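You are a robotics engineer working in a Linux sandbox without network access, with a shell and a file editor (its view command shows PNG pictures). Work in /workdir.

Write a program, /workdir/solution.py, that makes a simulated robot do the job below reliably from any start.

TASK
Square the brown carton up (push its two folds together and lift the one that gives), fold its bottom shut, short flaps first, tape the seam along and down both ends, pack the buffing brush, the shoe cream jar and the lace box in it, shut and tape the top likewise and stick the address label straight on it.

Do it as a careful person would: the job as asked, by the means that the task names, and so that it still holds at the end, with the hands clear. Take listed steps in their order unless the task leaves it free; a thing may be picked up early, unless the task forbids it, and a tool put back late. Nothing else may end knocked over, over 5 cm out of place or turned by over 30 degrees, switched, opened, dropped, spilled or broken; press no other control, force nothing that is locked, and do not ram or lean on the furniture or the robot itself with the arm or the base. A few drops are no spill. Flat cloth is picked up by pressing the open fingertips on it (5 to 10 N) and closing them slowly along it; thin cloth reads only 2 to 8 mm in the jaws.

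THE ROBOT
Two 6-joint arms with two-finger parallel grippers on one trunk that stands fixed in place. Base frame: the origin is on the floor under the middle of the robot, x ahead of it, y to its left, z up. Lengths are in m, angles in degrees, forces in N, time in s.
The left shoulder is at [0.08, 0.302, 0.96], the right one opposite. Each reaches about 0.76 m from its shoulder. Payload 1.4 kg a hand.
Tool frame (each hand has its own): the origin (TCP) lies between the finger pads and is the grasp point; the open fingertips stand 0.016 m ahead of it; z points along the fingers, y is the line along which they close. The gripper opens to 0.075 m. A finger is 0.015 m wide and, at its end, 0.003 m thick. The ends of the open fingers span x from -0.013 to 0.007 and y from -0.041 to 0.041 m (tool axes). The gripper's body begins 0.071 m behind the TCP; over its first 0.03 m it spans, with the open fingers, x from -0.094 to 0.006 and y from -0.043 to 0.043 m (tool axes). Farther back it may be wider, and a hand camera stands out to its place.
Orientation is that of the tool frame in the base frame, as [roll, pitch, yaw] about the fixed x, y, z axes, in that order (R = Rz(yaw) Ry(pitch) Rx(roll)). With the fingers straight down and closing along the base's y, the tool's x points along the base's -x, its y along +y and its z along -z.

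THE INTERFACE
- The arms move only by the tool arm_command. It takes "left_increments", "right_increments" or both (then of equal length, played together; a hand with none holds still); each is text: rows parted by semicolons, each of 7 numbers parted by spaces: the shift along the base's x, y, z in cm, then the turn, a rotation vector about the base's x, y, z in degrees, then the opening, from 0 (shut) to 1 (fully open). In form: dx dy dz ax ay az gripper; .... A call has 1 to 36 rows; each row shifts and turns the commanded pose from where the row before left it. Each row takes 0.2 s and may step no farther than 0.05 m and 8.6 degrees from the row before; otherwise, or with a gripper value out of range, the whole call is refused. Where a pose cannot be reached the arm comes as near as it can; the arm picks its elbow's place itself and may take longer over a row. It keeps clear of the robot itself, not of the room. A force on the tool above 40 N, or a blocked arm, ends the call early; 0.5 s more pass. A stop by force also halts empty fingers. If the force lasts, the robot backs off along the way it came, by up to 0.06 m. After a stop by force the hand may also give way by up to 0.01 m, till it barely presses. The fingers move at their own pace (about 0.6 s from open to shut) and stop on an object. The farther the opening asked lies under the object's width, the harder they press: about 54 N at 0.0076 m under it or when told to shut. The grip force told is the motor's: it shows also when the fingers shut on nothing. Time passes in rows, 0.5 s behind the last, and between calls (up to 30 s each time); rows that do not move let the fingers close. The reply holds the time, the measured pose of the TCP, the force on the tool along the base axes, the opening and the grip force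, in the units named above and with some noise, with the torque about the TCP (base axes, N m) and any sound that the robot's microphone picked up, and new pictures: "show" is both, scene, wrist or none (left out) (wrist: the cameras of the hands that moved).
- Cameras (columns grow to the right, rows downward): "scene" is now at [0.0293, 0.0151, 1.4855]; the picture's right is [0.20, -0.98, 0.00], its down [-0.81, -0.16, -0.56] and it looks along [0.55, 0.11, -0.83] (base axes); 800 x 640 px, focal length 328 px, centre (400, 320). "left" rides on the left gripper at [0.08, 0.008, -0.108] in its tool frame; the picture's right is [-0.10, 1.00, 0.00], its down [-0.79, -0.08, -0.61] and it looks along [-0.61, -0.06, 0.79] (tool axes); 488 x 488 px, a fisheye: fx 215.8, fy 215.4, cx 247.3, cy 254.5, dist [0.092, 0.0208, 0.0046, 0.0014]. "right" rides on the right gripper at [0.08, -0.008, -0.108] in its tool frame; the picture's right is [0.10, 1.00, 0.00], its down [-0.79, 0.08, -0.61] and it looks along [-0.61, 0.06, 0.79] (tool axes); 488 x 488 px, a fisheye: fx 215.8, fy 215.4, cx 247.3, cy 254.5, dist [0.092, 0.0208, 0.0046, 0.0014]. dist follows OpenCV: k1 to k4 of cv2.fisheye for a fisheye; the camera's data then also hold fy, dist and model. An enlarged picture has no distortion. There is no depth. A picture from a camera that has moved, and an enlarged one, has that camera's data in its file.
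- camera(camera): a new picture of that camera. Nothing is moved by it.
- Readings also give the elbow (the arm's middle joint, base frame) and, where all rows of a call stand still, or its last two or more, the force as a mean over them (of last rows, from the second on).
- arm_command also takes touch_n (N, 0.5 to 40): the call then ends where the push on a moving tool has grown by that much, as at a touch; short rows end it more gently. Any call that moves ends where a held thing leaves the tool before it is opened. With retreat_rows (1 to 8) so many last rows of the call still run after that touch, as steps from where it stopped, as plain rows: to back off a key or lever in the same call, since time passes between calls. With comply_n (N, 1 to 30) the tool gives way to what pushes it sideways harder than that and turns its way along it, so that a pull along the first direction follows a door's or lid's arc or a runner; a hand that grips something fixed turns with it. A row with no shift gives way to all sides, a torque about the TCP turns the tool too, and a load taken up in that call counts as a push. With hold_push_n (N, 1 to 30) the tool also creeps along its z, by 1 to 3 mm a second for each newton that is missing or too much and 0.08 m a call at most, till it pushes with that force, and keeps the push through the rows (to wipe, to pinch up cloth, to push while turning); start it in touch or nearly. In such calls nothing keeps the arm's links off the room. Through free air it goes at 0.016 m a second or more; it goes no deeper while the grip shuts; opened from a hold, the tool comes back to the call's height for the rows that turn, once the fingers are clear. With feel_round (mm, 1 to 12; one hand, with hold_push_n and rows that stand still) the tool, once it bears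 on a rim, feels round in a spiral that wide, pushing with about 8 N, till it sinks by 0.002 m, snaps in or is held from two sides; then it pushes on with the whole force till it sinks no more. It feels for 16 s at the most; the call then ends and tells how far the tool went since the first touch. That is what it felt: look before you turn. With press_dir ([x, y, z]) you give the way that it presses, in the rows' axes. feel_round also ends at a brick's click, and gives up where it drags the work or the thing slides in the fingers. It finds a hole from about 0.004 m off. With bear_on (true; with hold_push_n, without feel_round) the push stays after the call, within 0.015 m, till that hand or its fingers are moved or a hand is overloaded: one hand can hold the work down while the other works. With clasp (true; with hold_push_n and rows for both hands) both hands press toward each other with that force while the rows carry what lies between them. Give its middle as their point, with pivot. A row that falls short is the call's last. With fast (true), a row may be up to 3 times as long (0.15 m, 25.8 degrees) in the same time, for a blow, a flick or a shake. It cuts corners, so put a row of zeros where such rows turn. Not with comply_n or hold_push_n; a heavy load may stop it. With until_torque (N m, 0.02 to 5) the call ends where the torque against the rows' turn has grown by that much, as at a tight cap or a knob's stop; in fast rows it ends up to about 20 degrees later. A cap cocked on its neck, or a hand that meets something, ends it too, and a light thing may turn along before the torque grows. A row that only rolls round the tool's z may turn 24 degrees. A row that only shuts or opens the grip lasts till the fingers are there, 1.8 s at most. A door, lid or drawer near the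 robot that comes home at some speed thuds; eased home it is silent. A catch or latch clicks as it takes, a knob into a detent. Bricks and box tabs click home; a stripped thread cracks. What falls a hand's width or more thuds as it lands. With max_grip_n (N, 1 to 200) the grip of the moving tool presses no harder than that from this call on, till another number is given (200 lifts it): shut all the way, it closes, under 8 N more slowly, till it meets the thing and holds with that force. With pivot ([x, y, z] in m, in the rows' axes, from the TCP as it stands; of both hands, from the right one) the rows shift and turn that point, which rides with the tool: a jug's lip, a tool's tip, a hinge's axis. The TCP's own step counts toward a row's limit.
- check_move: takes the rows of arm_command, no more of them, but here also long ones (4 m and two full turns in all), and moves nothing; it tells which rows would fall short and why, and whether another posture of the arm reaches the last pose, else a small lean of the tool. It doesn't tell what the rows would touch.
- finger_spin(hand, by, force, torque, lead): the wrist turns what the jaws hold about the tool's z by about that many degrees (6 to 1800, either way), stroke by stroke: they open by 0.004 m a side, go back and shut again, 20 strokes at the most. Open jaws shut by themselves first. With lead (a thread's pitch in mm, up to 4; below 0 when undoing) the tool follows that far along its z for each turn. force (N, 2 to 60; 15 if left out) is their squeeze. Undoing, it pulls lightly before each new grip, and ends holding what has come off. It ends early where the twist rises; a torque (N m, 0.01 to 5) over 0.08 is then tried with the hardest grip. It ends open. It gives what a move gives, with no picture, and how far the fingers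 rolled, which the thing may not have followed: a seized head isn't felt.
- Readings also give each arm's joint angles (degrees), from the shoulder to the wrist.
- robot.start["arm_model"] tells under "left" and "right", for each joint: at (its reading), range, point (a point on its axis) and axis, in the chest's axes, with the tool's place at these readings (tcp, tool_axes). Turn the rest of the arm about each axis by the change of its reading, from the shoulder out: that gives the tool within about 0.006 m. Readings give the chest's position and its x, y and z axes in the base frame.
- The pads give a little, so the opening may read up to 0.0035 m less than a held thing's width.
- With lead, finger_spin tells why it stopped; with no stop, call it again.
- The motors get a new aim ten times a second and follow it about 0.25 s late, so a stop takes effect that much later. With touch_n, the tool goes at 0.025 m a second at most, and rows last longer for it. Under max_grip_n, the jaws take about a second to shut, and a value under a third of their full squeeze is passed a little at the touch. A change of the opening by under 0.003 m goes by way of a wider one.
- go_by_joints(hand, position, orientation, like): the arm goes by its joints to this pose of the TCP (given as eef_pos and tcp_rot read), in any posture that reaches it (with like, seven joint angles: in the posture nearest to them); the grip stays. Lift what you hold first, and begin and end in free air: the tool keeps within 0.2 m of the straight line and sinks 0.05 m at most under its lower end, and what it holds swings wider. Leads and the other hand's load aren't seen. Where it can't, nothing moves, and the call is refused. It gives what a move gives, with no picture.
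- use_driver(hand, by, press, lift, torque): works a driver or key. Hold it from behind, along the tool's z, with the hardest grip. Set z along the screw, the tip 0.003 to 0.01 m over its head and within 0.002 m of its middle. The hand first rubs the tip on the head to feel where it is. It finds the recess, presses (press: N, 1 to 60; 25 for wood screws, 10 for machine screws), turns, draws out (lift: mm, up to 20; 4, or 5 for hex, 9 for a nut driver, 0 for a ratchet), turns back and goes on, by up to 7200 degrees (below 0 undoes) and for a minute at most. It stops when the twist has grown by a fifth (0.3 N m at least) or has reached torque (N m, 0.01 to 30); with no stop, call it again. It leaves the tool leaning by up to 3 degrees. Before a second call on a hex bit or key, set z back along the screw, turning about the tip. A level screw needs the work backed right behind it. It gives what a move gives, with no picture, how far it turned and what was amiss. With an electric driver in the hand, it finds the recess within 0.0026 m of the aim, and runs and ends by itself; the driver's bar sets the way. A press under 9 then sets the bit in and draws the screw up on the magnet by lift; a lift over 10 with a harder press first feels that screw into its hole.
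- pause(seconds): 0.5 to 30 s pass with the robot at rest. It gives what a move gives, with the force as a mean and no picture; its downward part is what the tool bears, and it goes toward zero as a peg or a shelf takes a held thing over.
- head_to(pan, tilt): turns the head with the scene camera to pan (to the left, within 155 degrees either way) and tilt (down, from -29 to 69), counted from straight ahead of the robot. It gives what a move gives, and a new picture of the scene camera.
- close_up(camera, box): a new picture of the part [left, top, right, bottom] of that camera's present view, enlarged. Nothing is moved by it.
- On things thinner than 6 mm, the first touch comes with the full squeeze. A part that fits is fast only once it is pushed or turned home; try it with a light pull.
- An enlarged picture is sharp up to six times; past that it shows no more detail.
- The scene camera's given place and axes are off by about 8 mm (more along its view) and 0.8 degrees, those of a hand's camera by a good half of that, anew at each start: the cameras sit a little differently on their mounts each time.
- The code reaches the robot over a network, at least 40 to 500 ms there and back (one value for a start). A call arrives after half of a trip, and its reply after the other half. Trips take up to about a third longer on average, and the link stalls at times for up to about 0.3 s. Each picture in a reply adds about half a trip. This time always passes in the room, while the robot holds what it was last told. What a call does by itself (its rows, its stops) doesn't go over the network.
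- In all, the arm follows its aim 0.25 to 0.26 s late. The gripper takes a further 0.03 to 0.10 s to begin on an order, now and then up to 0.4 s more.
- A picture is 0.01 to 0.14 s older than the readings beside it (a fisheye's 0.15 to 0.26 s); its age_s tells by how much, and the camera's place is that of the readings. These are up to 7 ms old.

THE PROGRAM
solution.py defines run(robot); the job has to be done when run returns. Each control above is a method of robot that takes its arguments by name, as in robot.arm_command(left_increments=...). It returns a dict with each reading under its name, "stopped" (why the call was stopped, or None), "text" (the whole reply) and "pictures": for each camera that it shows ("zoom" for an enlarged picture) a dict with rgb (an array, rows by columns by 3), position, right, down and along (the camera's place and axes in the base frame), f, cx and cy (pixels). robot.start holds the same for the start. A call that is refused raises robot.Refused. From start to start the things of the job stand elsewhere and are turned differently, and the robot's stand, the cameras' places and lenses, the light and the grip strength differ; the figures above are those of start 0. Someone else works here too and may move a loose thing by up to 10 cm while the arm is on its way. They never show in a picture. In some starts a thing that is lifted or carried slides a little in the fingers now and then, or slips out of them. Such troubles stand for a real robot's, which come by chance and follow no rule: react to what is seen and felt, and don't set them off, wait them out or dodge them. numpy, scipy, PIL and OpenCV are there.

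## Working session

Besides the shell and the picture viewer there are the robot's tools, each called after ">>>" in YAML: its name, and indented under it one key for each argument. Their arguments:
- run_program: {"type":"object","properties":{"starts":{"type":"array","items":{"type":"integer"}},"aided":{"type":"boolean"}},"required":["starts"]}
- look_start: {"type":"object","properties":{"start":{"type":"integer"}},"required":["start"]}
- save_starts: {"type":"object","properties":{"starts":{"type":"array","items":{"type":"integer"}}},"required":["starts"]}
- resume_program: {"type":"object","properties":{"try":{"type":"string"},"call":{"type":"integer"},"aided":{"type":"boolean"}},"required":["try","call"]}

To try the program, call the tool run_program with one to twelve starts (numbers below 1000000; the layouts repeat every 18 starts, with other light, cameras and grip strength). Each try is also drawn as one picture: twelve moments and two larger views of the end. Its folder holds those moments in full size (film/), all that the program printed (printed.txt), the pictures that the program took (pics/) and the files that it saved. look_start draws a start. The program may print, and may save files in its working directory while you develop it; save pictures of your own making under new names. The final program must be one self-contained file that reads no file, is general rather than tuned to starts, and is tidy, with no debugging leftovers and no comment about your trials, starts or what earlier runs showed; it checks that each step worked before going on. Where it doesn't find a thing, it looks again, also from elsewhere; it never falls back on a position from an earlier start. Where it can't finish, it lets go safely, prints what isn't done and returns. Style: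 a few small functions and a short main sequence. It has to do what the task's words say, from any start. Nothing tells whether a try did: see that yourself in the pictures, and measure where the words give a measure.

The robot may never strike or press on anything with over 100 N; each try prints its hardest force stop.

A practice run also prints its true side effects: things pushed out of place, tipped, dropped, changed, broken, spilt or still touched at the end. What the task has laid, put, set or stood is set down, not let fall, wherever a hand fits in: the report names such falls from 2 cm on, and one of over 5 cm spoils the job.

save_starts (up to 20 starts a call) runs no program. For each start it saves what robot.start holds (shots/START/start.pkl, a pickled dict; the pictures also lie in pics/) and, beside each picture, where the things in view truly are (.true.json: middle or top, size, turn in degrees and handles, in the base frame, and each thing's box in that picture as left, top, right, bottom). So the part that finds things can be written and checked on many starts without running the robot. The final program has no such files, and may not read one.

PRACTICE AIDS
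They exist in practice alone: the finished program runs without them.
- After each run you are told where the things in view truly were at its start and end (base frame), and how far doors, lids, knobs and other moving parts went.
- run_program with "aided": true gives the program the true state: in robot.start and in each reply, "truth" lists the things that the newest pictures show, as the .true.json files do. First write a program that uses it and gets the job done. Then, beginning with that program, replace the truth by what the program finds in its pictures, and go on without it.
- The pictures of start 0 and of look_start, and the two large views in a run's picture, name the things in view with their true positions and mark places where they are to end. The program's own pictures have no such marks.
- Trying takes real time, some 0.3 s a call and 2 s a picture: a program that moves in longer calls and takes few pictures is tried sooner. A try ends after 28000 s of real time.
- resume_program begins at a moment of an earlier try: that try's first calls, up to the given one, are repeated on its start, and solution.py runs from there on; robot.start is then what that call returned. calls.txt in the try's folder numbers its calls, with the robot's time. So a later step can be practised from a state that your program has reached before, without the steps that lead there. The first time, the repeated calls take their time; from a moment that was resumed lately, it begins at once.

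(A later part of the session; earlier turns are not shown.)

```bash
cd /workdir; cat src/40_job.py
```

```text
# ---------------------------------------------------------------- the state of the job

HOLDING_FOLD = rot(X, -28) @ DOWN       # the left tool's axes in the flat carton's


class Job:
    """The robot, and what it knows of the table and the things on it."""

    def __init__(self, robot):
        self.places, self.homes, self.held = {}, {}, {}
        self.bot = Bot(robot, self.places)
        self.blue = None
        self.front = self.right_edge = self.left_edge = None
        self.gun_stand = self.flat_spot = self.turning_spot = None
        self.carton = None          # at the height of its upper hinges, if it stands
        self.turns = 0              # how many quarter turns it has been tipped
        self.folds = [0, 0, 0, 0]

    def sight(self, point, radius):
        return Sight(self.bot.look(point, radius), self.blue)

    def free_hands(self):
        return [hand for hand, arm in self.bot.arms.items()
                if hand not in self.held and not arm.push.any()]

    def whole_table(self):
        """A sight of all the table, with the free hands out of the way."""
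        free = self.free_hands()
        for posture in (READY, ASIDE):
            self.bot.travel(**{hand: posture for hand in free})
        sight = self.sight(vec(0.45, 0, TABLE), 0.62)
        self.bot.travel(**{hand: READY for hand in free})
        return sight

    def find(self, thing, last=None):
        """Looks for a thing where it was, then all over the table, and then from the hands."""
        last = last or self.places.get(thing)
        place = last and self.sight(last.at(), 0.25).locate(thing, last)
        place = place or self.whole_table().locate(thing)
        for hand in self.free_hands():
            place = place or Sight(self.bot.look_from(hand)).locate(thing)
        require(place, f'the {thing.name} is not to be found')
        self.places[thing] = place
        return place

    def carton_parts(self, x):
        if self.turns % 2:
            parts = standing(self.carton.z, *x[3:])
        else:
            parts = lying(SHUT_END if self.turns else OPEN_END, x[3])
        return [Place(*x[:3]).placed(part) for part in parts]

    def see_carton(self):
        """Finds the carton anew. Gives the sight, and how far it leans or its flaps are folded."""
        sprung = [[*np.minimum(self.folds[:2], SPRUNG), *self.folds[2:]]] * (max(self.folds) == 90)
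        guesses = {0: ([0], [-45], [-80]), 2: ([0],)}.get(self.turns, [*sprung, self.folds])
        starts = [(*self.carton[:2], self.carton.yaw + turn, *angles)
                  for angles in guesses for turn in (0, -25, 25)]
        steps = (0.012, 0.012, 4, *(4 * (vec(*guesses[0]) < 60)))
        spread = (0.1, 0.1, 30, *((6,) * 4 if self.turns % 2 else (40,)))
        for radius in (0.2, 0.32):
            sight = self.sight(self.carton._replace(z=0.09).at(), radius)
            x = sight.fit('carton', self.carton_parts, starts, steps, spread)
            parts = self.carton_parts(x)
            if (sight.share('carton', parts) > 0.35 and sight.share('table', parts) < 0.05
                    and sight.spill('carton', parts) < 0.25 and self.carton.near(Place(*x[:3]), 0.15, 60)):
                self.carton = Place(*x[:3], self.carton.z)
                return sight, x[3:]
        raise Failed('the carton does not look as it should')

    def ease(self, hand, waypoints, but=None):
        """The least room at the waypoints: for the joints in degrees, for the hand in 2 mm."""
        least, others = 30, {thing: at for thing, at in self.places.items() if thing is not but}
        for w in waypoints:
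            p = w['p'] - w['R'] @ w.get('at', TCP)
            least = min(least, margin(hand, p, w['R']))
            if least > 0:
                balls = hand_balls(hand, p, w['R'], w.get('grip', 1))
                gap = min(clearance(balls, others), *(balls[:, 2] - balls[:, 3] - TABLE + 0.015))
                least = min(least, np.logaddexp(0, 500 * gap))
        return least


def survey(job):
    """Calibrates the robot and finds all things."""
    job.places.clear()
    bot = job.bot = Bot(job.bot.robot, job.places)
    points = calibrate(bot)
    job.blue = table_blue(bot.overview)
    flat = job.sight(vec(0.45, 0, TABLE), 0.45).locate(FLAT)
    require(flat, 'the flat carton is not to be found')
    own = flat.own(points) - Z * FLAT.bulk[0][:, 2].max()
    on_flat = (abs(own) < (0.12, 0.18, 0.025)).all(1)
    if on_flat.sum() > 10:
        rise = -np.median(own[on_flat, 2])
        correct(bot, dict(scene=np.r_[bot.overview.axes[2] * rise, 0, 0, 0],
                          **{hand: np.r_[np.zeros(14), rise] for hand in SIDE}))
    sight = job.sight(vec(0.45, 0, TABLE), 0.62)
    job.front, job.right_edge, job.left_edge = sight.table_edges()
    for thing in (FLAT, GUN, JAR, BRUSH, LACES, LABEL):
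        job.find(thing, sight.locate(thing))
    plan(job)
    bot.travel(READY, READY)


def plan(job):
    """Picks the spots where the gun waits, the carton is squared up and it is turned over."""
    x = max(0.36, job.front + 0.10)
    job.gun_stand = Place(0.495, max(job.right_edge + 0.075, -0.48), -105)
    job.turning_spot = Place(x, -0.045, 0)

    def gap(flat):
        p = flat.at(-0.01, 0.21, 0.002) - flat.axes @ HOLDING_FOLD @ TIP
        edge = [(*flat.at(along, 0.185), 0) for along in np.linspace(-0.127, 0.127, 9)]
        balls = np.vstack([hand_balls('left', p, flat.axes @ HOLDING_FOLD, 0), edge])
        return min(clearance(balls, {LABEL: job.places[LABEL]}), 0.012)

    spots = product((0, 4, 8, 12), (-0.05, -0.065, -0.08, -0.095), (0.375, 0.36))
    job.flat_spot = max((Place(max(x, ahead), max(y, job.gun_stand.y + 0.385), yaw)
                         for yaw, y, ahead in spots), key=gap)


# ---------------------------------------------------------------- picking and placing

# The tool's place and axes in the thing's axes, the thing's width there, its weight and the squeeze.
Grasp = namedtuple('Grasp', 'hand p R width weight squeeze')
HOVER = 0.095


def holding(grasp, place, up=0, grip=None):
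    return to(place.placed(grasp.p) + Z * up, place.axes @ grasp.R, grip, at=TCP)


def opened(grasp, room=0.026):
    return min((grasp.width + room) / OPENING, 1)


def easiest(job, thing, grasps, *places):
    """The grasp that leaves most room at these places, and how much."""
    rated = [(job.ease(g.hand, [holding(g, place, up, opened(g)) for place in places
                                for up in (0, HOVER)], but=thing), g) for g in grasps]
    return max(rated, key=lambda pair: min(pair[0], 12))[::-1]


def look_down(job, hand, thing):
    """Where the camera of the hand that hovers over a thing sees it, if it does."""
    job.bot.settle(hand)
    job.bot.pause(0.5)
    return Sight(job.bot.look_from(hand)).locate(thing, job.places[thing])


def hover(job, thing, grasps, goals):
    """Brings an open hand over a thing that may be moved meanwhile. Gives the grasp and the place."""
    bot, confirmed = job.bot, False
    for _ in range(5):
        expected = job.places[thing]
        grasp, ease = easiest(job, thing, grasps, expected, *goals)
        require(ease > 0, f'the {thing.name} is out of reach')
        bot.travel(**{grasp.hand: holding(grasp, expected, HOVER, opened(grasp))})
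        bot.move(grasp.hand, holding(grasp, expected, 0.06))
        place = look_down(job, grasp.hand, thing) or (confirmed and expected)
        if place:
            place = place._replace(yaw=expected.yaw + wrap(place.yaw - expected.yaw, thing.period))
            job.places[thing] = place
            if place.near(expected, 0.015, 10):
                return grasp, place
        bot.move(grasp.hand, holding(grasp, expected, HOVER))
        confirmed = not place and norm(job.find(thing).at() - expected.at()) < 0.015
    raise Failed(f'the {thing.name} does not stay where it is')


def take(job, thing, grasp, place):
    """Closes the hovering hand on a thing and lifts it."""
    bot, hand, arm = job.bot, grasp.hand, job.bot.arms[grasp.hand]
    bot.move(hand, holding(grasp, place, 0.045), holding(grasp, place), speed=0.08)
    bot.settle(hand)
    bot.move(hand, to(grip=0), max_grip_n=grasp.squeeze)
    bot.pause(0.6)
    require(abs(arm.gap - grasp.width) < 0.006, f'the {thing.name} is not between the fingers')
    job.homes.setdefault(thing, place)
    job.held[hand] = thing, grasp
    arm.load = grasp.weight, grasp.R.T @ (vec(0.02 * (thing is GUN), 0, 0.025) - grasp.p)
    bot.move(hand, holding(grasp, place, HOVER), speed=0.1)
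    check_hold(job, hand)


def pick(job, thing, grasps, *goals):
    """Takes a thing up from the table, by a grasp that also suits the places where it is to go."""
    for _ in range(4):
        grasp, place = hover(job, thing, grasps, goals)
        try:
            take(job, thing, grasp, place)
            return grasp
        except Failed as failure:
            print(f'Trouble: {failure}.')
            job.held.pop(grasp.hand, None)
            job.bot.arms[grasp.hand].load = None
            job.bot.move(grasp.hand, to(grip=opened(grasp)), max_grip_n=200)
            job.bot.move(grasp.hand, holding(grasp, place, HOVER))
            if 'reach' in str(failure):
                grasps = [other for other in grasps if other is not grasp] or grasps
    raise Failed(f'the {thing.name} cannot be picked up')


def check_hold(job, hand):
    thing, grasp = job.held[hand]
    require(job.bot.arms[hand].gap > grasp.width / 2, f'the {thing.name} has slipped out')


def release(job, hand, room):
    grasp = job.held.pop(hand)[1]
    job.bot.arms[hand].load = None
    job.bot.move(hand, to(grip=opened(grasp, room), push=FREE))
    job.bot.move(hand, to(), max_grip_n=200)


def put(job, hand, place):
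    """Sets the held thing down on the table."""
    bot, (thing, grasp) = job.bot, job.held[hand]
    bot.move(hand, holding(grasp, place, HOVER), holding(grasp, place, 0.02))
    bot.settle(hand)
    check_hold(job, hand)
    bot.arms[hand].load = None
    bot.move(hand, holding(grasp, place, -0.002), speed=0.04)
    job.places[thing] = place
    release(job, hand, 0.026)
    bot.move(hand, holding(grasp, place, HOVER), speed=0.12)


def shift(job, thing, grasps, goal):
    put(job, pick(job, thing, grasps, goal).hand, goal)


def gun_grasp(way, tilt):
    """On the gun's handle, with the hand's camera towards the roll (1) or away from it (-1)."""
    return Grasp('right', vec(-0.047, -0.018, 0.027), frame(vec(sin(tilt), 0, -cos(tilt)), X * way),
                 0.022, 3.5, 200)


CARRYING, TAPING = gun_grasp(-1, 15), gun_grasp(1, 10)


def slanted(hand, pitch, roll=0):
    """Tool axes that point down and close across the carton, leaning away from its walls."""
    return rot(Y, -roll) @ rot(X, -SIDE[hand] * pitch) @ frame(-Z, Y * SIDE[hand])


# Where the hand lets go in the carton, how it leans, and where and how wide it holds the thing.
Berth = namedtuple('Berth', 'hand x y pitch roll along height width')
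BERTHS = {BRUSH: Berth('left', 0.043, 0, 0, 22, 0, 0.021, 0.042),
          JAR: Berth('right', -0.008, 0.022, 12, 0, 0, 0.024, 0.05),
          LACES: Berth('left', -0.008, -0.035, 20, 0, 0.023, 0.021, 0.045)}


def grasps_of(thing, *styles):
    """The grasps for packing a thing, or those with these leans and places along it."""
    b = BERTHS[thing]
    turns = range(0, 360, 20) if thing is JAR else (90, 270)
    return [Grasp(b.hand, rot(Z, turn) @ vec(0, along * (thing is not JAR), b.height),
                  rot(Z, turn) @ slanted(b.hand, pitch), b.width, 0.7, 20)
            for pitch, along in styles or [(b.pitch, b.along)] for turn in turns]


def room_for(job, thing, place):
    """How far a thing at that place is from the work, the table's edges and the other things."""
    outline = place.placed(thing.bulk[0])
    x, y = outline[:, :2].T
    gaps = [abs(y) - 0.3, distance(outline, job.gun_stand, GUN.bulk) - 0.01]
    for grasp, at in ((CARRYING, job.places[GUN]), (CARRYING, job.gun_stand), (TAPING, job.gun_stand)):
        balls = hand_balls('right', at.placed(grasp.p), at.axes @ grasp.R, opened(grasp))
        gaps.append(clearance(balls, {thing: place}) - 0.012)
    if place != job.places[thing]:
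        gaps += [x - job.front - 0.01, y - job.right_edge - 0.01, job.left_edge - 0.01 - y]
        gaps += [distance(outline, at, other.bulk) - 0.01 for other, at in job.places.items()
                 if other is not thing]
    return min(map(np.min, gaps))


def make_room(job, thing):
    """Moves a thing to a free spot if it lies where the carton or the gun will need to be."""
    here = job.places[thing]
    if room_for(job, thing, here) >= 0 and easiest(job, thing, grasps_of(thing), here)[1] > 3:
        return
    styles = product((0, 20, -20), (0, 0.03, -0.03))
    eases = [easiest(job, thing, [grasp], here) for grasp in grasps_of(thing, *styles)]
    grasps = [grasp for grasp, ease in eases if ease >= min(max(e for _, e in eases), 6)]
    turns = (0,) if thing is JAR else (-60, -30, 0, 30, 60, 90)
    spots = [Place(x, y * SIDE[BERTHS[thing].hand], here.yaw + turn) for x, y, turn in product(
        np.arange(0.25, 0.6, 0.015), np.arange(0.33, 0.64, 0.015), turns)]
    rated = sorted((min(room_for(job, thing, spot), 0.025) - 0.05 * norm(spot.at() - here.at()),
                    spot) for spot in spots)
    for _, spot in rated[::-1]:
        if room_for(job, thing, spot) > -0.008 and all(
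                easiest(job, thing, some, spot)[1] > 6 for some in (grasps_of(thing), grasps)):
            return shift(job, thing, grasps, spot)
    raise Failed(f'there is no free spot for the {thing.name}')


def move_gun(job, goal):
    shift(job, GUN, [CARRYING], goal)
    job.bot.travel(right=READY)
    require(job.find(GUN).near(goal, 0.02, 10), 'the tape gun is not where it was put')


def pack(job, thing):
    """Lays a thing on the floor of the upright carton."""
    bot, b = job.bot, BERTHS[thing]
    hand, arm = b.hand, bot.arms[b.hand]
    pick(job, thing, grasps_of(thing))
    job.see_carton()

    def at(x, y, z, pitch, roll):
        return to(job.carton._replace(z=z).at(x, y), job.carton.axes @ slanted(hand, pitch, roll))

    floor = 0.0077 + b.height + 0.004 * (b.roll > 0)
    way = [at(-0.01, 0, 0.225, b.pitch + 18, 22),
           at(0.4 * b.x, 0.5 * b.y, 0.16, b.pitch + 6, 10 + 0.3 * b.roll),
           at(0.8 * b.x, b.y, 0.11, b.pitch, 0.7 * b.roll),
           at(b.x, b.y, floor + 0.02, b.pitch, b.roll)]
    beside = to(vec(0.36, 0.24 * SIDE[hand], 0.97), way[0]['R'])
    bot.travel(**{hand: beside})
    bot.move(hand, way[0])
    bot.settle(hand)
    check_hold(job, hand)
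    bot.move(hand, *way[1:], speed=0.08)
    bot.settle(hand)
    bot.move(hand, at(b.x, b.y, floor - 0.003, b.pitch, b.roll), speed=0.04)
    require(arm.lag()[2] > -0.015, f'the {thing.name} does not get down to the floor')
    del job.places[thing]
    release(job, hand, 0.008)
    bot.move(hand, *way[::-1], beside, speed=0.1)
    bot.travel(**{hand: READY})
```

```bash
cd /workdir; cat src/50_carton.py
```

```text
# ---------------------------------------------------------------- squaring up and turning over

WALL_RISE = 0.15        # from the hinge of the flat carton's right wall to its fold
LEAVING = (1, 0.004, 0.013), (1, 0.04, 0.035)       # how far up and out the hands go after a tip


def see_flat(job):
    """The flat carton's place, with its printed panel on the right."""
    flat = job.find(FLAT)
    view = job.sight(flat.at(), 0.25).view
    band = np.array(list(product(np.linspace(-0.012, 0.012, 7), np.linspace(0.06, 0.16, 40), [0.012])))
    pixels = [np.int32(np.clip(view.project(flat.placed(band * (1, side, 1))), 0, vec(*view.size) - 1))
              for side in (-1, 1)]
    right, left = (np.subtract(*np.percentile(view.rgb[v, u, 0], (60, 10))) for u, v in map(np.transpose, pixels))
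    return flat._replace(yaw=wrap(flat.yaw + 180 * (left > right)))


def drag_flat(job):
    """Brings the flat carton to its spot, in strokes of both hands."""
    bot, goal = job.bot, job.flat_spot
    for _ in range(12):
        flat = see_flat(job)
        if flat.near(goal, 0.012, 4):
            return flat
        turn, move = np.clip(goal.yaw - flat.yaw, -25, 25), goal.at() - flat.at()
        middle = Place(min(flat.x, 0.47), flat.y, -turn / 2, 0.012)

        def pose(hand, t, up, press=0, pull=0):
            start = middle.at(y=0.1 * SIDE[hand])
            path = [flat.at() + move * s + rot(Z, turn * s) @ (start - flat.at()) for s in (0, t, 1)]
            return to(path[1] + Z * up, rot(Z, turn * (t - 0.5)) @ aim(-90 * SIDE[hand], 70), 1,
                      pull * unit(path[2] - path[0]) - Z * press, at=TIP)

        bot.travel(*(pose(hand, 0, 0.07) for hand in SIDE))
        bot.together(pose, (0, 0.01))
        bot.settle()
        bot.together(pose, (0, 0), (0, 0, 4), (0.1, 0, 4, 1.5), (1, 0, 4, 1.5), (1, 0), speed=0.06,
                     spin=20)
        bot.together(pose, (1, 0.07))
        bot.travel(READY, READY)
    raise Failed('the flat carton cannot be brought to its spot')


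def lifting(carton, angle, p, push=None):
    """The right hand's outer fingertip at p, leaning as suits a wall that has risen so far."""
    lean, grip = (np.interp(angle, (27, 55), ends) for ends in ((38, 20), (0.55, 1)))
    return to(p, carton.axes @ rot(X, lean) @ DOWN, grip, push, at=TIP, finger=-1)


def take_folds(bot, carton, angle):
    """Sets a finger against each outer fold of the carton, whose right wall has risen so far."""
    left, right, along = bot.left, bot.right, carton.axes[:, 1]
    out = 0.122 + 0.075 * cos(angle) + 0.0036 * sin(angle)
    held, lifted = carton.at(-0.01, out), carton.at(-0.01, -out, max(WALL_RISE * sin(angle) - 0.008, 0))
    bot.travel(to(held + Z * 0.1, carton.axes @ HOLDING_FOLD, 0, at=TIP),
               lifting(carton, angle, lifted + Z * 0.07))
    bot.go(to(held + Z * 0.025), to(lifted + Z * 0.02))
    bot.settle()
    bot.go(to(held - Z * 0.005), to(lifted - Z * 0.012 * (angle == 0)), speed=0.04)
    require(left.now()[2] < TABLE + 0.012, 'the left hand does not get down beside the carton')
    bot.go(to(left.now(), push=-Z * 6),
           to(vec(*lifted[:2], right.now()[2] + 0.008 * (angle == 0))), speed=0.05)
    bot.settle('right', tries=3, within=0.0008)
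    bot.go(right=to(right.p + along * 0.045), speed=0.03)
    require(angle or norm(left.now() - right.now()) > 0.35, 'the fingers do not catch the folds')


def crack(bot, along):
    """Pushes the two folds together and lifts the right one, which then gives."""
    left, right = bot.left, bot.right
    bot.go(to(left.now(), push=-Z * 6 - along * 18), to(right.now(), push=along * 24))
    span = norm(left.now() - right.now())
    bot.go(right=to(right.now() + Z * 0.045 + along * 0.006), speed=0.03)
    require(0.34 < norm(left.now() - right.now()) < span - 0.004, 'the carton does not open')


def swing(bot, carton):
    """Raises the lifted wall upright, and well beyond so that it stays."""
    left, right, along = bot.left, bot.right, carton.axes[:, 1]
    start = np.degrees(np.arcsin(min((right.now()[2] - TABLE - 0.0045) / WALL_RISE, 1)))

    def out(angle):
        return sin(angle) * Z - cos(angle) * along

    def arc(angle):
        inwards = np.interp(angle, (27, 40, 55, 70, 90), (14, 8, 6, 4, 2))
        return lifting(carton, angle, hinge + WALL_RISE * out(angle),
                       3 * out(angle + 90) - inwards * out(angle))

    hinge = right.now() - WALL_RISE * out(start)
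    bot.go(to(push=-Z * 6 - along * 8), arc(start), speed=0.05)
    bot.go(to(push=-Z * 6 - along * 4), [arc(angle) for angle in np.linspace(start, 90, 7)[1:]],
           speed=0.06)
    bot.go(right=to(right.p - Z * 0.024, push=along * 1.5 - Z * 4), speed=0.04)
    bot.go([to(left.now() + along * 0.02 + Z * 0.06, push=FREE), to(left.now() + along * 0.1 + Z * 0.19)],
           speed=0.1)
    top = right.now()
    beyond = [to(top + WALL_RISE * (out(angle) - Z) - along * back, push=-Z * 3) for angle, back in (
        (105, 0), (120, 0), (130, 0.025), (145, 0.06), (130, 0.06), (115, 0.06), (100, 0.06))]
    bot.go(right=beyond[:4], speed=0.06)
    bot.go(right=beyond[4:], speed=0.06)
    bot.go(right=to(right.p + Z * 0.05 - along * 0.03, push=FREE), speed=0.06)
    bot.go(right=to(right.p - along * 0.1))


def square_up(job):
    bot = job.bot
    bot.travel(READY, READY)
    angle = 90 + job.see_carton()[1][0] if job.carton else 0
    if angle < 10:
        angle, job.carton = 0, drag_flat(job)
    take_folds(bot, job.carton, angle)
    if angle < 20:
        crack(bot, job.carton.axes[:, 1])
    swing(bot, job.carton)
    bot.travel(READY, READY)
    job.carton = Place(*job.carton.at(y=0.05 * cos(angle))[:2], job.carton.yaw)
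    require(abs(job.see_carton()[1][0]) < 14, 'the carton does not stay square')
    del job.places[FLAT]


def tipping(job, goal):
    """The least room for the hands when they tip the carton to the goal, and their poses.

    The lower fingertips lead, so that the carton's weight turns it the same way as the hands.
    """
    start, turns = job.carton._replace(z=0), job.turns

    def pose(hand, t, up=0, out=0, clasp=0, down=0, style=None):
        s, place, angle = SIDE[hand], start.towards(goal, t), 90 * (turns + t)
        dip, inwards = style or best[hand][1]
        R, z = place.axes @ rot(Y, 90 * t), rot(Z, -s * inwards) @ X
        height = abs(cos(angle)) * HALF_WIDTH + max(sin(angle) * OPEN_END, -sin(angle) * SHUT_END)
        return to(place.at(z=height + up) + R @ vec(-0.01 * turns, s * (HALF_LENGTH + out), 0),
                  R @ rot(Y, dip) @ frame(z, np.cross(z, s * Z)) @ rot(Z, -3 * s), 0.9,
                  -s * clasp * R[:, 1] - Z * down, at=TIP)

    marks = (0, 0.04, 0.05), (0,), (0.4, 0.018), (0.7, 0.018), (1, 0.018), *LEAVING
    best = {hand: max((job.ease(hand, [pose(hand, *mark, style=style) for mark in marks]), style)
                      for style in product(range(15, 55, 5), (35, 45, 55))) for hand in SIDE}
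    return min(best.values())[0], pose, goal


def see_tipped(job, goal):
    """Finds out if the carton has turned: its outline is much the same then, but lies elsewhere."""
    seen, before = [], job.turns
    for job.turns, job.folds in ((before, job.folds), (before + 1, [0, 0, 0, 0])):
        job.carton = goal._replace(z=HINGES[job.turns])
        with suppress(Failed):
            job.see_carton()
            seen.append((norm(goal.own(job.carton.at())[:2]), job.turns, job.carton, job.folds))
    require(seen, 'the carton does not look as it should')
    _, job.turns, job.carton, job.folds = min(seen)
    require(job.turns > before, 'the carton has not turned')


def tip_over(job, turns):
    """Clasps the carton by its ends and tips it away from the robot by a quarter turn."""
    bot, spot = job.bot, job.turning_spot
    job.see_carton()
    if job.turns == turns:
        return
    if tipping(job, spot)[0] < 2:
        slide(job, spot._replace(x=spot.x + 0.02))
    _, pose, goal = max((tipping(job, spot._replace(y=spot.y - aside, yaw=yaw))
                         for aside, yaw in product((0, 0.012), (0, -5))), key=lambda t: min(t[0], 6))
    bot.travel(*(pose(hand, 0, 0.04, 0.05) for hand in SIDE))
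    bot.together(pose, (0, 0, 0.025))
    bot.settle()
    bot.together(pose, (0,), (0, 0, 0, 10), speed=0.04)
    require(abs(norm(bot.left.now() - bot.right.now()) - 2 * HALF_LENGTH) < 0.025,
            'the hands do not have the carton between them')
    bot.together(pose, *((t, 0.018, 0, 10) for t in np.linspace(0, 1, 10)), speed=0.1, spin=30)
    bot.together(pose, (1, -0.003, 0, 10), (1, -0.003, 0, 10, 2), speed=0.04)
    bot.together(pose, (1,), *LEAVING, speed=0.06)
    bot.travel(READY, READY)
    see_tipped(job, goal)


def slide(job, goal):
    """Clasps the lying or shut carton by its ends and slides it to the goal."""
    bot = job.bot
    job.see_carton()
    start, goal = job.carton, goal._replace(z=job.carton.z)
    x, z = (-0.05, -0.05) if job.turns % 2 else (0, 0.07)

    def pose(hand, t, out=0, clasp=0, back=0, style=None):
        s, place = SIDE[hand], start.towards(goal, t)
        inwards, dip = style or styles[hand]
        R = place.axes @ aim(-s * inwards, dip)
        return to(place.at(x, s * (HALF_LENGTH + out), z) - R[:, 2] * back, R, 0,
                  -s * clasp * place.axes[:, 1], at=TIP)

    marks = (0, 0.02, 0, 0.08), (0,), (0.5,), (1,), (1, 0.02, 0, 0.08)
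    styles = {hand: max(product((30, 40, 50, 60), repeat=2), key=lambda style: job.ease(
        hand, [pose(hand, *mark, style=style) for mark in marks])) for hand in SIDE}
    bot.together(pose, (0, 0.02, 0, 0.08), (0, 0.02))
    bot.settle()
    bot.together(pose, (0,), (0, 0, 5), speed=0.04)
    bot.together(pose, *((t, 0, 5) for t in np.linspace(0, 1, 5)), speed=0.08, spin=20)
    job.carton = goal
    bot.together(pose, (1,), (1, 0.02), (1, 0.02, 0, 0.08), speed=0.1)
    bot.travel(READY, READY)
    job.see_carton()
    require(job.carton.near(goal, 0.03, 10), 'the carton has not come along')


# ---------------------------------------------------------------- folding the flaps

TAPING_SPOT = Place(0.45, -0.11, 42)
RIGHT_AWAY = vec(0.35, -0.33, 1)
NEAR, FAR = -1, 1


def on_short_flap(lid, hand, fold, press=0, down=0, off=0, radius=0.052):
    """The hand's shut fingertips on the short flap of its side, which is folded in so far."""
    s = SIDE[hand]
    up, out = vec(0, -s * sin(fold), cos(fold)), vec(0, s * cos(fold), sin(fold))
    dip = np.interp(fold, (0, 60, 120), (35, 55, 72))
    return to(lid.placed(vec(0, s * SHORT_HINGE, -0.004) + up * radius + out * (0.005 + off)),
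              lid.axes @ aim(-90 * s, dip), 0, -press * lid.axes @ out - Z * down, at=TIP)


def on_long_flap(lid, flap, fold, radius, along, off=0):
    return lid.placed(X * flap * LONG_HINGE + rot(Y, -flap * fold) @ vec(flap * (0.004 + off), along, radius))


def pinching(lid, hand, flap, fold=0, back=0, grip=None, push=FREE):
    """The hand's fingers either side of a long flap, near the end on that hand's side."""
    R = lid.axes @ rot(Y, -flap * fold) @ aim(-90 * SIDE[hand], 47)
    p = on_long_flap(lid, flap, fold, 0.058, 0.068 * SIDE[hand], -0.004)
    return to(p - R[:, 2] * back, R, grip, push, at=TCP)


def crease_short_flap(job, hand):
    """Folds a short flap in for the first time, while the other hand backs the carton."""
    job.see_carton()
    bot, lid, s = job.bot, job.carton, SIDE[hand]

    def pose(who, fold, press=0, down=0, off=0):
        if who == hand:
            return on_short_flap(lid, hand, fold, press, down, off)
        return to(lid.at(0, -s * (SHORT_HINGE + 0.004 + off), -0.03), lid.axes @ aim(90 * s, 48), 0,
                  s * press * max(cos(fold), 0) * lid.axes[:, 1], at=TIP)

    bot.together(pose, (0, 0, 0, 0.04), (0, 0, 0, 0.012), spin=70)
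    bot.settle()
    bot.together(pose, (0,), (5, 5.5, 2), (15, 5.5, 2), (30, 3, 2.5), (45, 2, 2), (60, 1, 2),
                 (75, 0, 2), (90, 0, 2), (100, 0, 2), speed=0.05)
    require(norm(bot.arms[hand].lag()) < 0.025, f'the {hand} short flap does not fold')
    bot.together(pose, (90,), (70,), (50,), (30, 0, 0, 0.04), speed=0.12)
    job.folds[2 + (s > 0)] = 60


def set_short_flap(job, hand):
    """Bends a short flap deep into the carton and holds it there, so that it then stays level."""
    job.see_carton()
    bot, lid, helper = job.bot, job.carton, OTHER[hand]
    outwards = SIDE[hand] * lid.axes[:, 1]

    def pose(who, fold, press=0, radius=0.052, off=0):
        if who == hand:
            return on_short_flap(lid, hand, fold, press, 0, off, radius)
        return pinching(lid, helper, NEAR, push=outwards * press * cos(fold) - Z * 2)

    bot.go(**{hand: [pose(hand, 30, off=0.06), pose(hand, 45, off=0.01)],
              helper: [pinching(lid, helper, NEAR, 0, 0.08, 0.45), pinching(lid, helper, NEAR)]},
           spin=70)
    bot.settle()
    bot.move(helper, to(grip=0))
    bot.together(pose, (60, 1), (75, 2), (90, 2), (105, 2), (120, 2), (132, 2, 0.055),
                 (141, 3, 0.057), speed=0.05)
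    require(norm(bot.arms[hand].lag()) < 0.025, f'the {hand} short flap does not bend in')
    bot.pause(25)
    bot.together(pose, (130,), (110,), (90,), (60,), (40, 0, 0.052, 0.04), speed=0.12)
    bot.move(helper, to(grip=0.45, push=FREE))
    bot.move(helper, pinching(lid, helper, NEAR, 0, 0.09))
    job.folds[2 + (hand == 'left')] = 85


def take_long_flap(job, flap):
    bot, lid, fold = job.bot, job.carton, job.folds[flap == FAR]
    bot.go([pinching(lid, 'left', flap, fold, 0.08, 0.45), pinching(lid, 'left', flap, fold)],
           spin=70)
    bot.settle('left')
    bot.go(to(grip=0))


def crease_long_flap(job, flap, down):
    """Bends the long flap that the left hand pinches inwards, and lets it go."""
    bot, lid = job.bot, job.carton
    bot.go([pinching(lid, 'left', flap, fold, push=-Z * down) for fold in (0, 15, 30, 42)], spin=20)
    bot.go(pinching(lid, 'left', flap, 21), spin=30)
    bot.go(to(grip=0.4))
    bot.go(pinching(lid, 'left', flap, 21, 0.08), speed=0.1)
    job.folds[flap == FAR] = 19
    job.see_carton()


def bring_to_taping(job):
    """Draws the carton by its near long flap to where it is taped, and creases that flap."""
    bot = job.bot
    job.see_carton()
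    start, goal = job.carton, TAPING_SPOT._replace(z=job.carton.z)
    bot.go(right=to(RIGHT_AWAY, aim(20, 60), 0, at=TIP), spin=70)
    take_long_flap(job, NEAR)
    bot.go([pinching(start.towards(goal, t), 'left', NEAR) for t in (0.33, 0.66, 1)], speed=0.08,
           spin=20)
    bot.settle('left')
    job.carton = goal
    crease_long_flap(job, NEAR, 7)
    require(job.carton.near(goal, 0.025, 10), 'the carton has not come along')


def shut_long_flaps(job):
    """Presses both long flaps down; the left hand then keeps them shut."""
    bot, folds, fresh = job.bot, (30, 45, 60, 75, 90), job.folds[1] == 0

    def need(fold):
        return np.interp(fold, (18, 45, 60, 90), (0, 5, 6.3, 8)) * (1 if fresh else fold / 90)

    def pressing(fold, press=0, off=0, back=0):
        lid = job.carton
        return to(on_long_flap(lid, NEAR, fold, 0.058, -0.08 - back, off), lid.axes @ aim(0, 55), 0,
                  lid.axes @ rot(Y, fold) @ X * press, at=TIP)

    def hooking(fold, press=0, off=0, along=0.045):
        lid = job.carton
        return to(on_long_flap(lid, FAR, fold, 0.06, along, off), lid.axes @ aim(-90, 52), 0.44,
                  -lid.axes @ rot(Y, -fold) @ X * press, at=TIP, finger=1)

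    job.see_carton()
    if fresh:
        take_long_flap(job, FAR)
    elif not job.carton.near(TAPING_SPOT, 0.03, 10):
        slide(job, TAPING_SPOT)
    bot.go(right=[to(RIGHT_AWAY, aim(20, 60), 0, at=TIP), pressing(15, 0, 0.04, 0.08),
                  pressing(15, 0, 0.012)], spin=70)
    bot.settle('right')
    backing = [to(push=-job.carton.axes[:, 0] * 0.7 * need(fold) * cos(fold)) for fold in folds]
    job.folds[0] = 90
    bot.go(backing if fresh else None,
           [*(pressing(fold, need(fold)) for fold in folds), pressing(90, 11)], speed=0.05)
    require(job.carton.own(bot.right.now())[2] < 0.02, 'the near long flap does not shut')
    if fresh:
        crease_long_flap(job, FAR, 4)
    bot.go([hooking(15, 0, 0.012, 0.15), hooking(15, 0, 0.012)], spin=70)
    bot.settle('left')
    job.folds = [90] * 4
    bot.go([hooking(fold, need(fold)) for fold in folds], speed=0.05)
    bot.go(to(at=TIP, push=-Z * 14))
    require(job.carton.own(bot.left.now())[2] < 0.02, 'the far long flap does not shut')
    bot.go(right=[pressing(90), pressing(90, 0, 0.08), to(RIGHT_AWAY, DOWN, 1, at=TCP)], spin=70)
```

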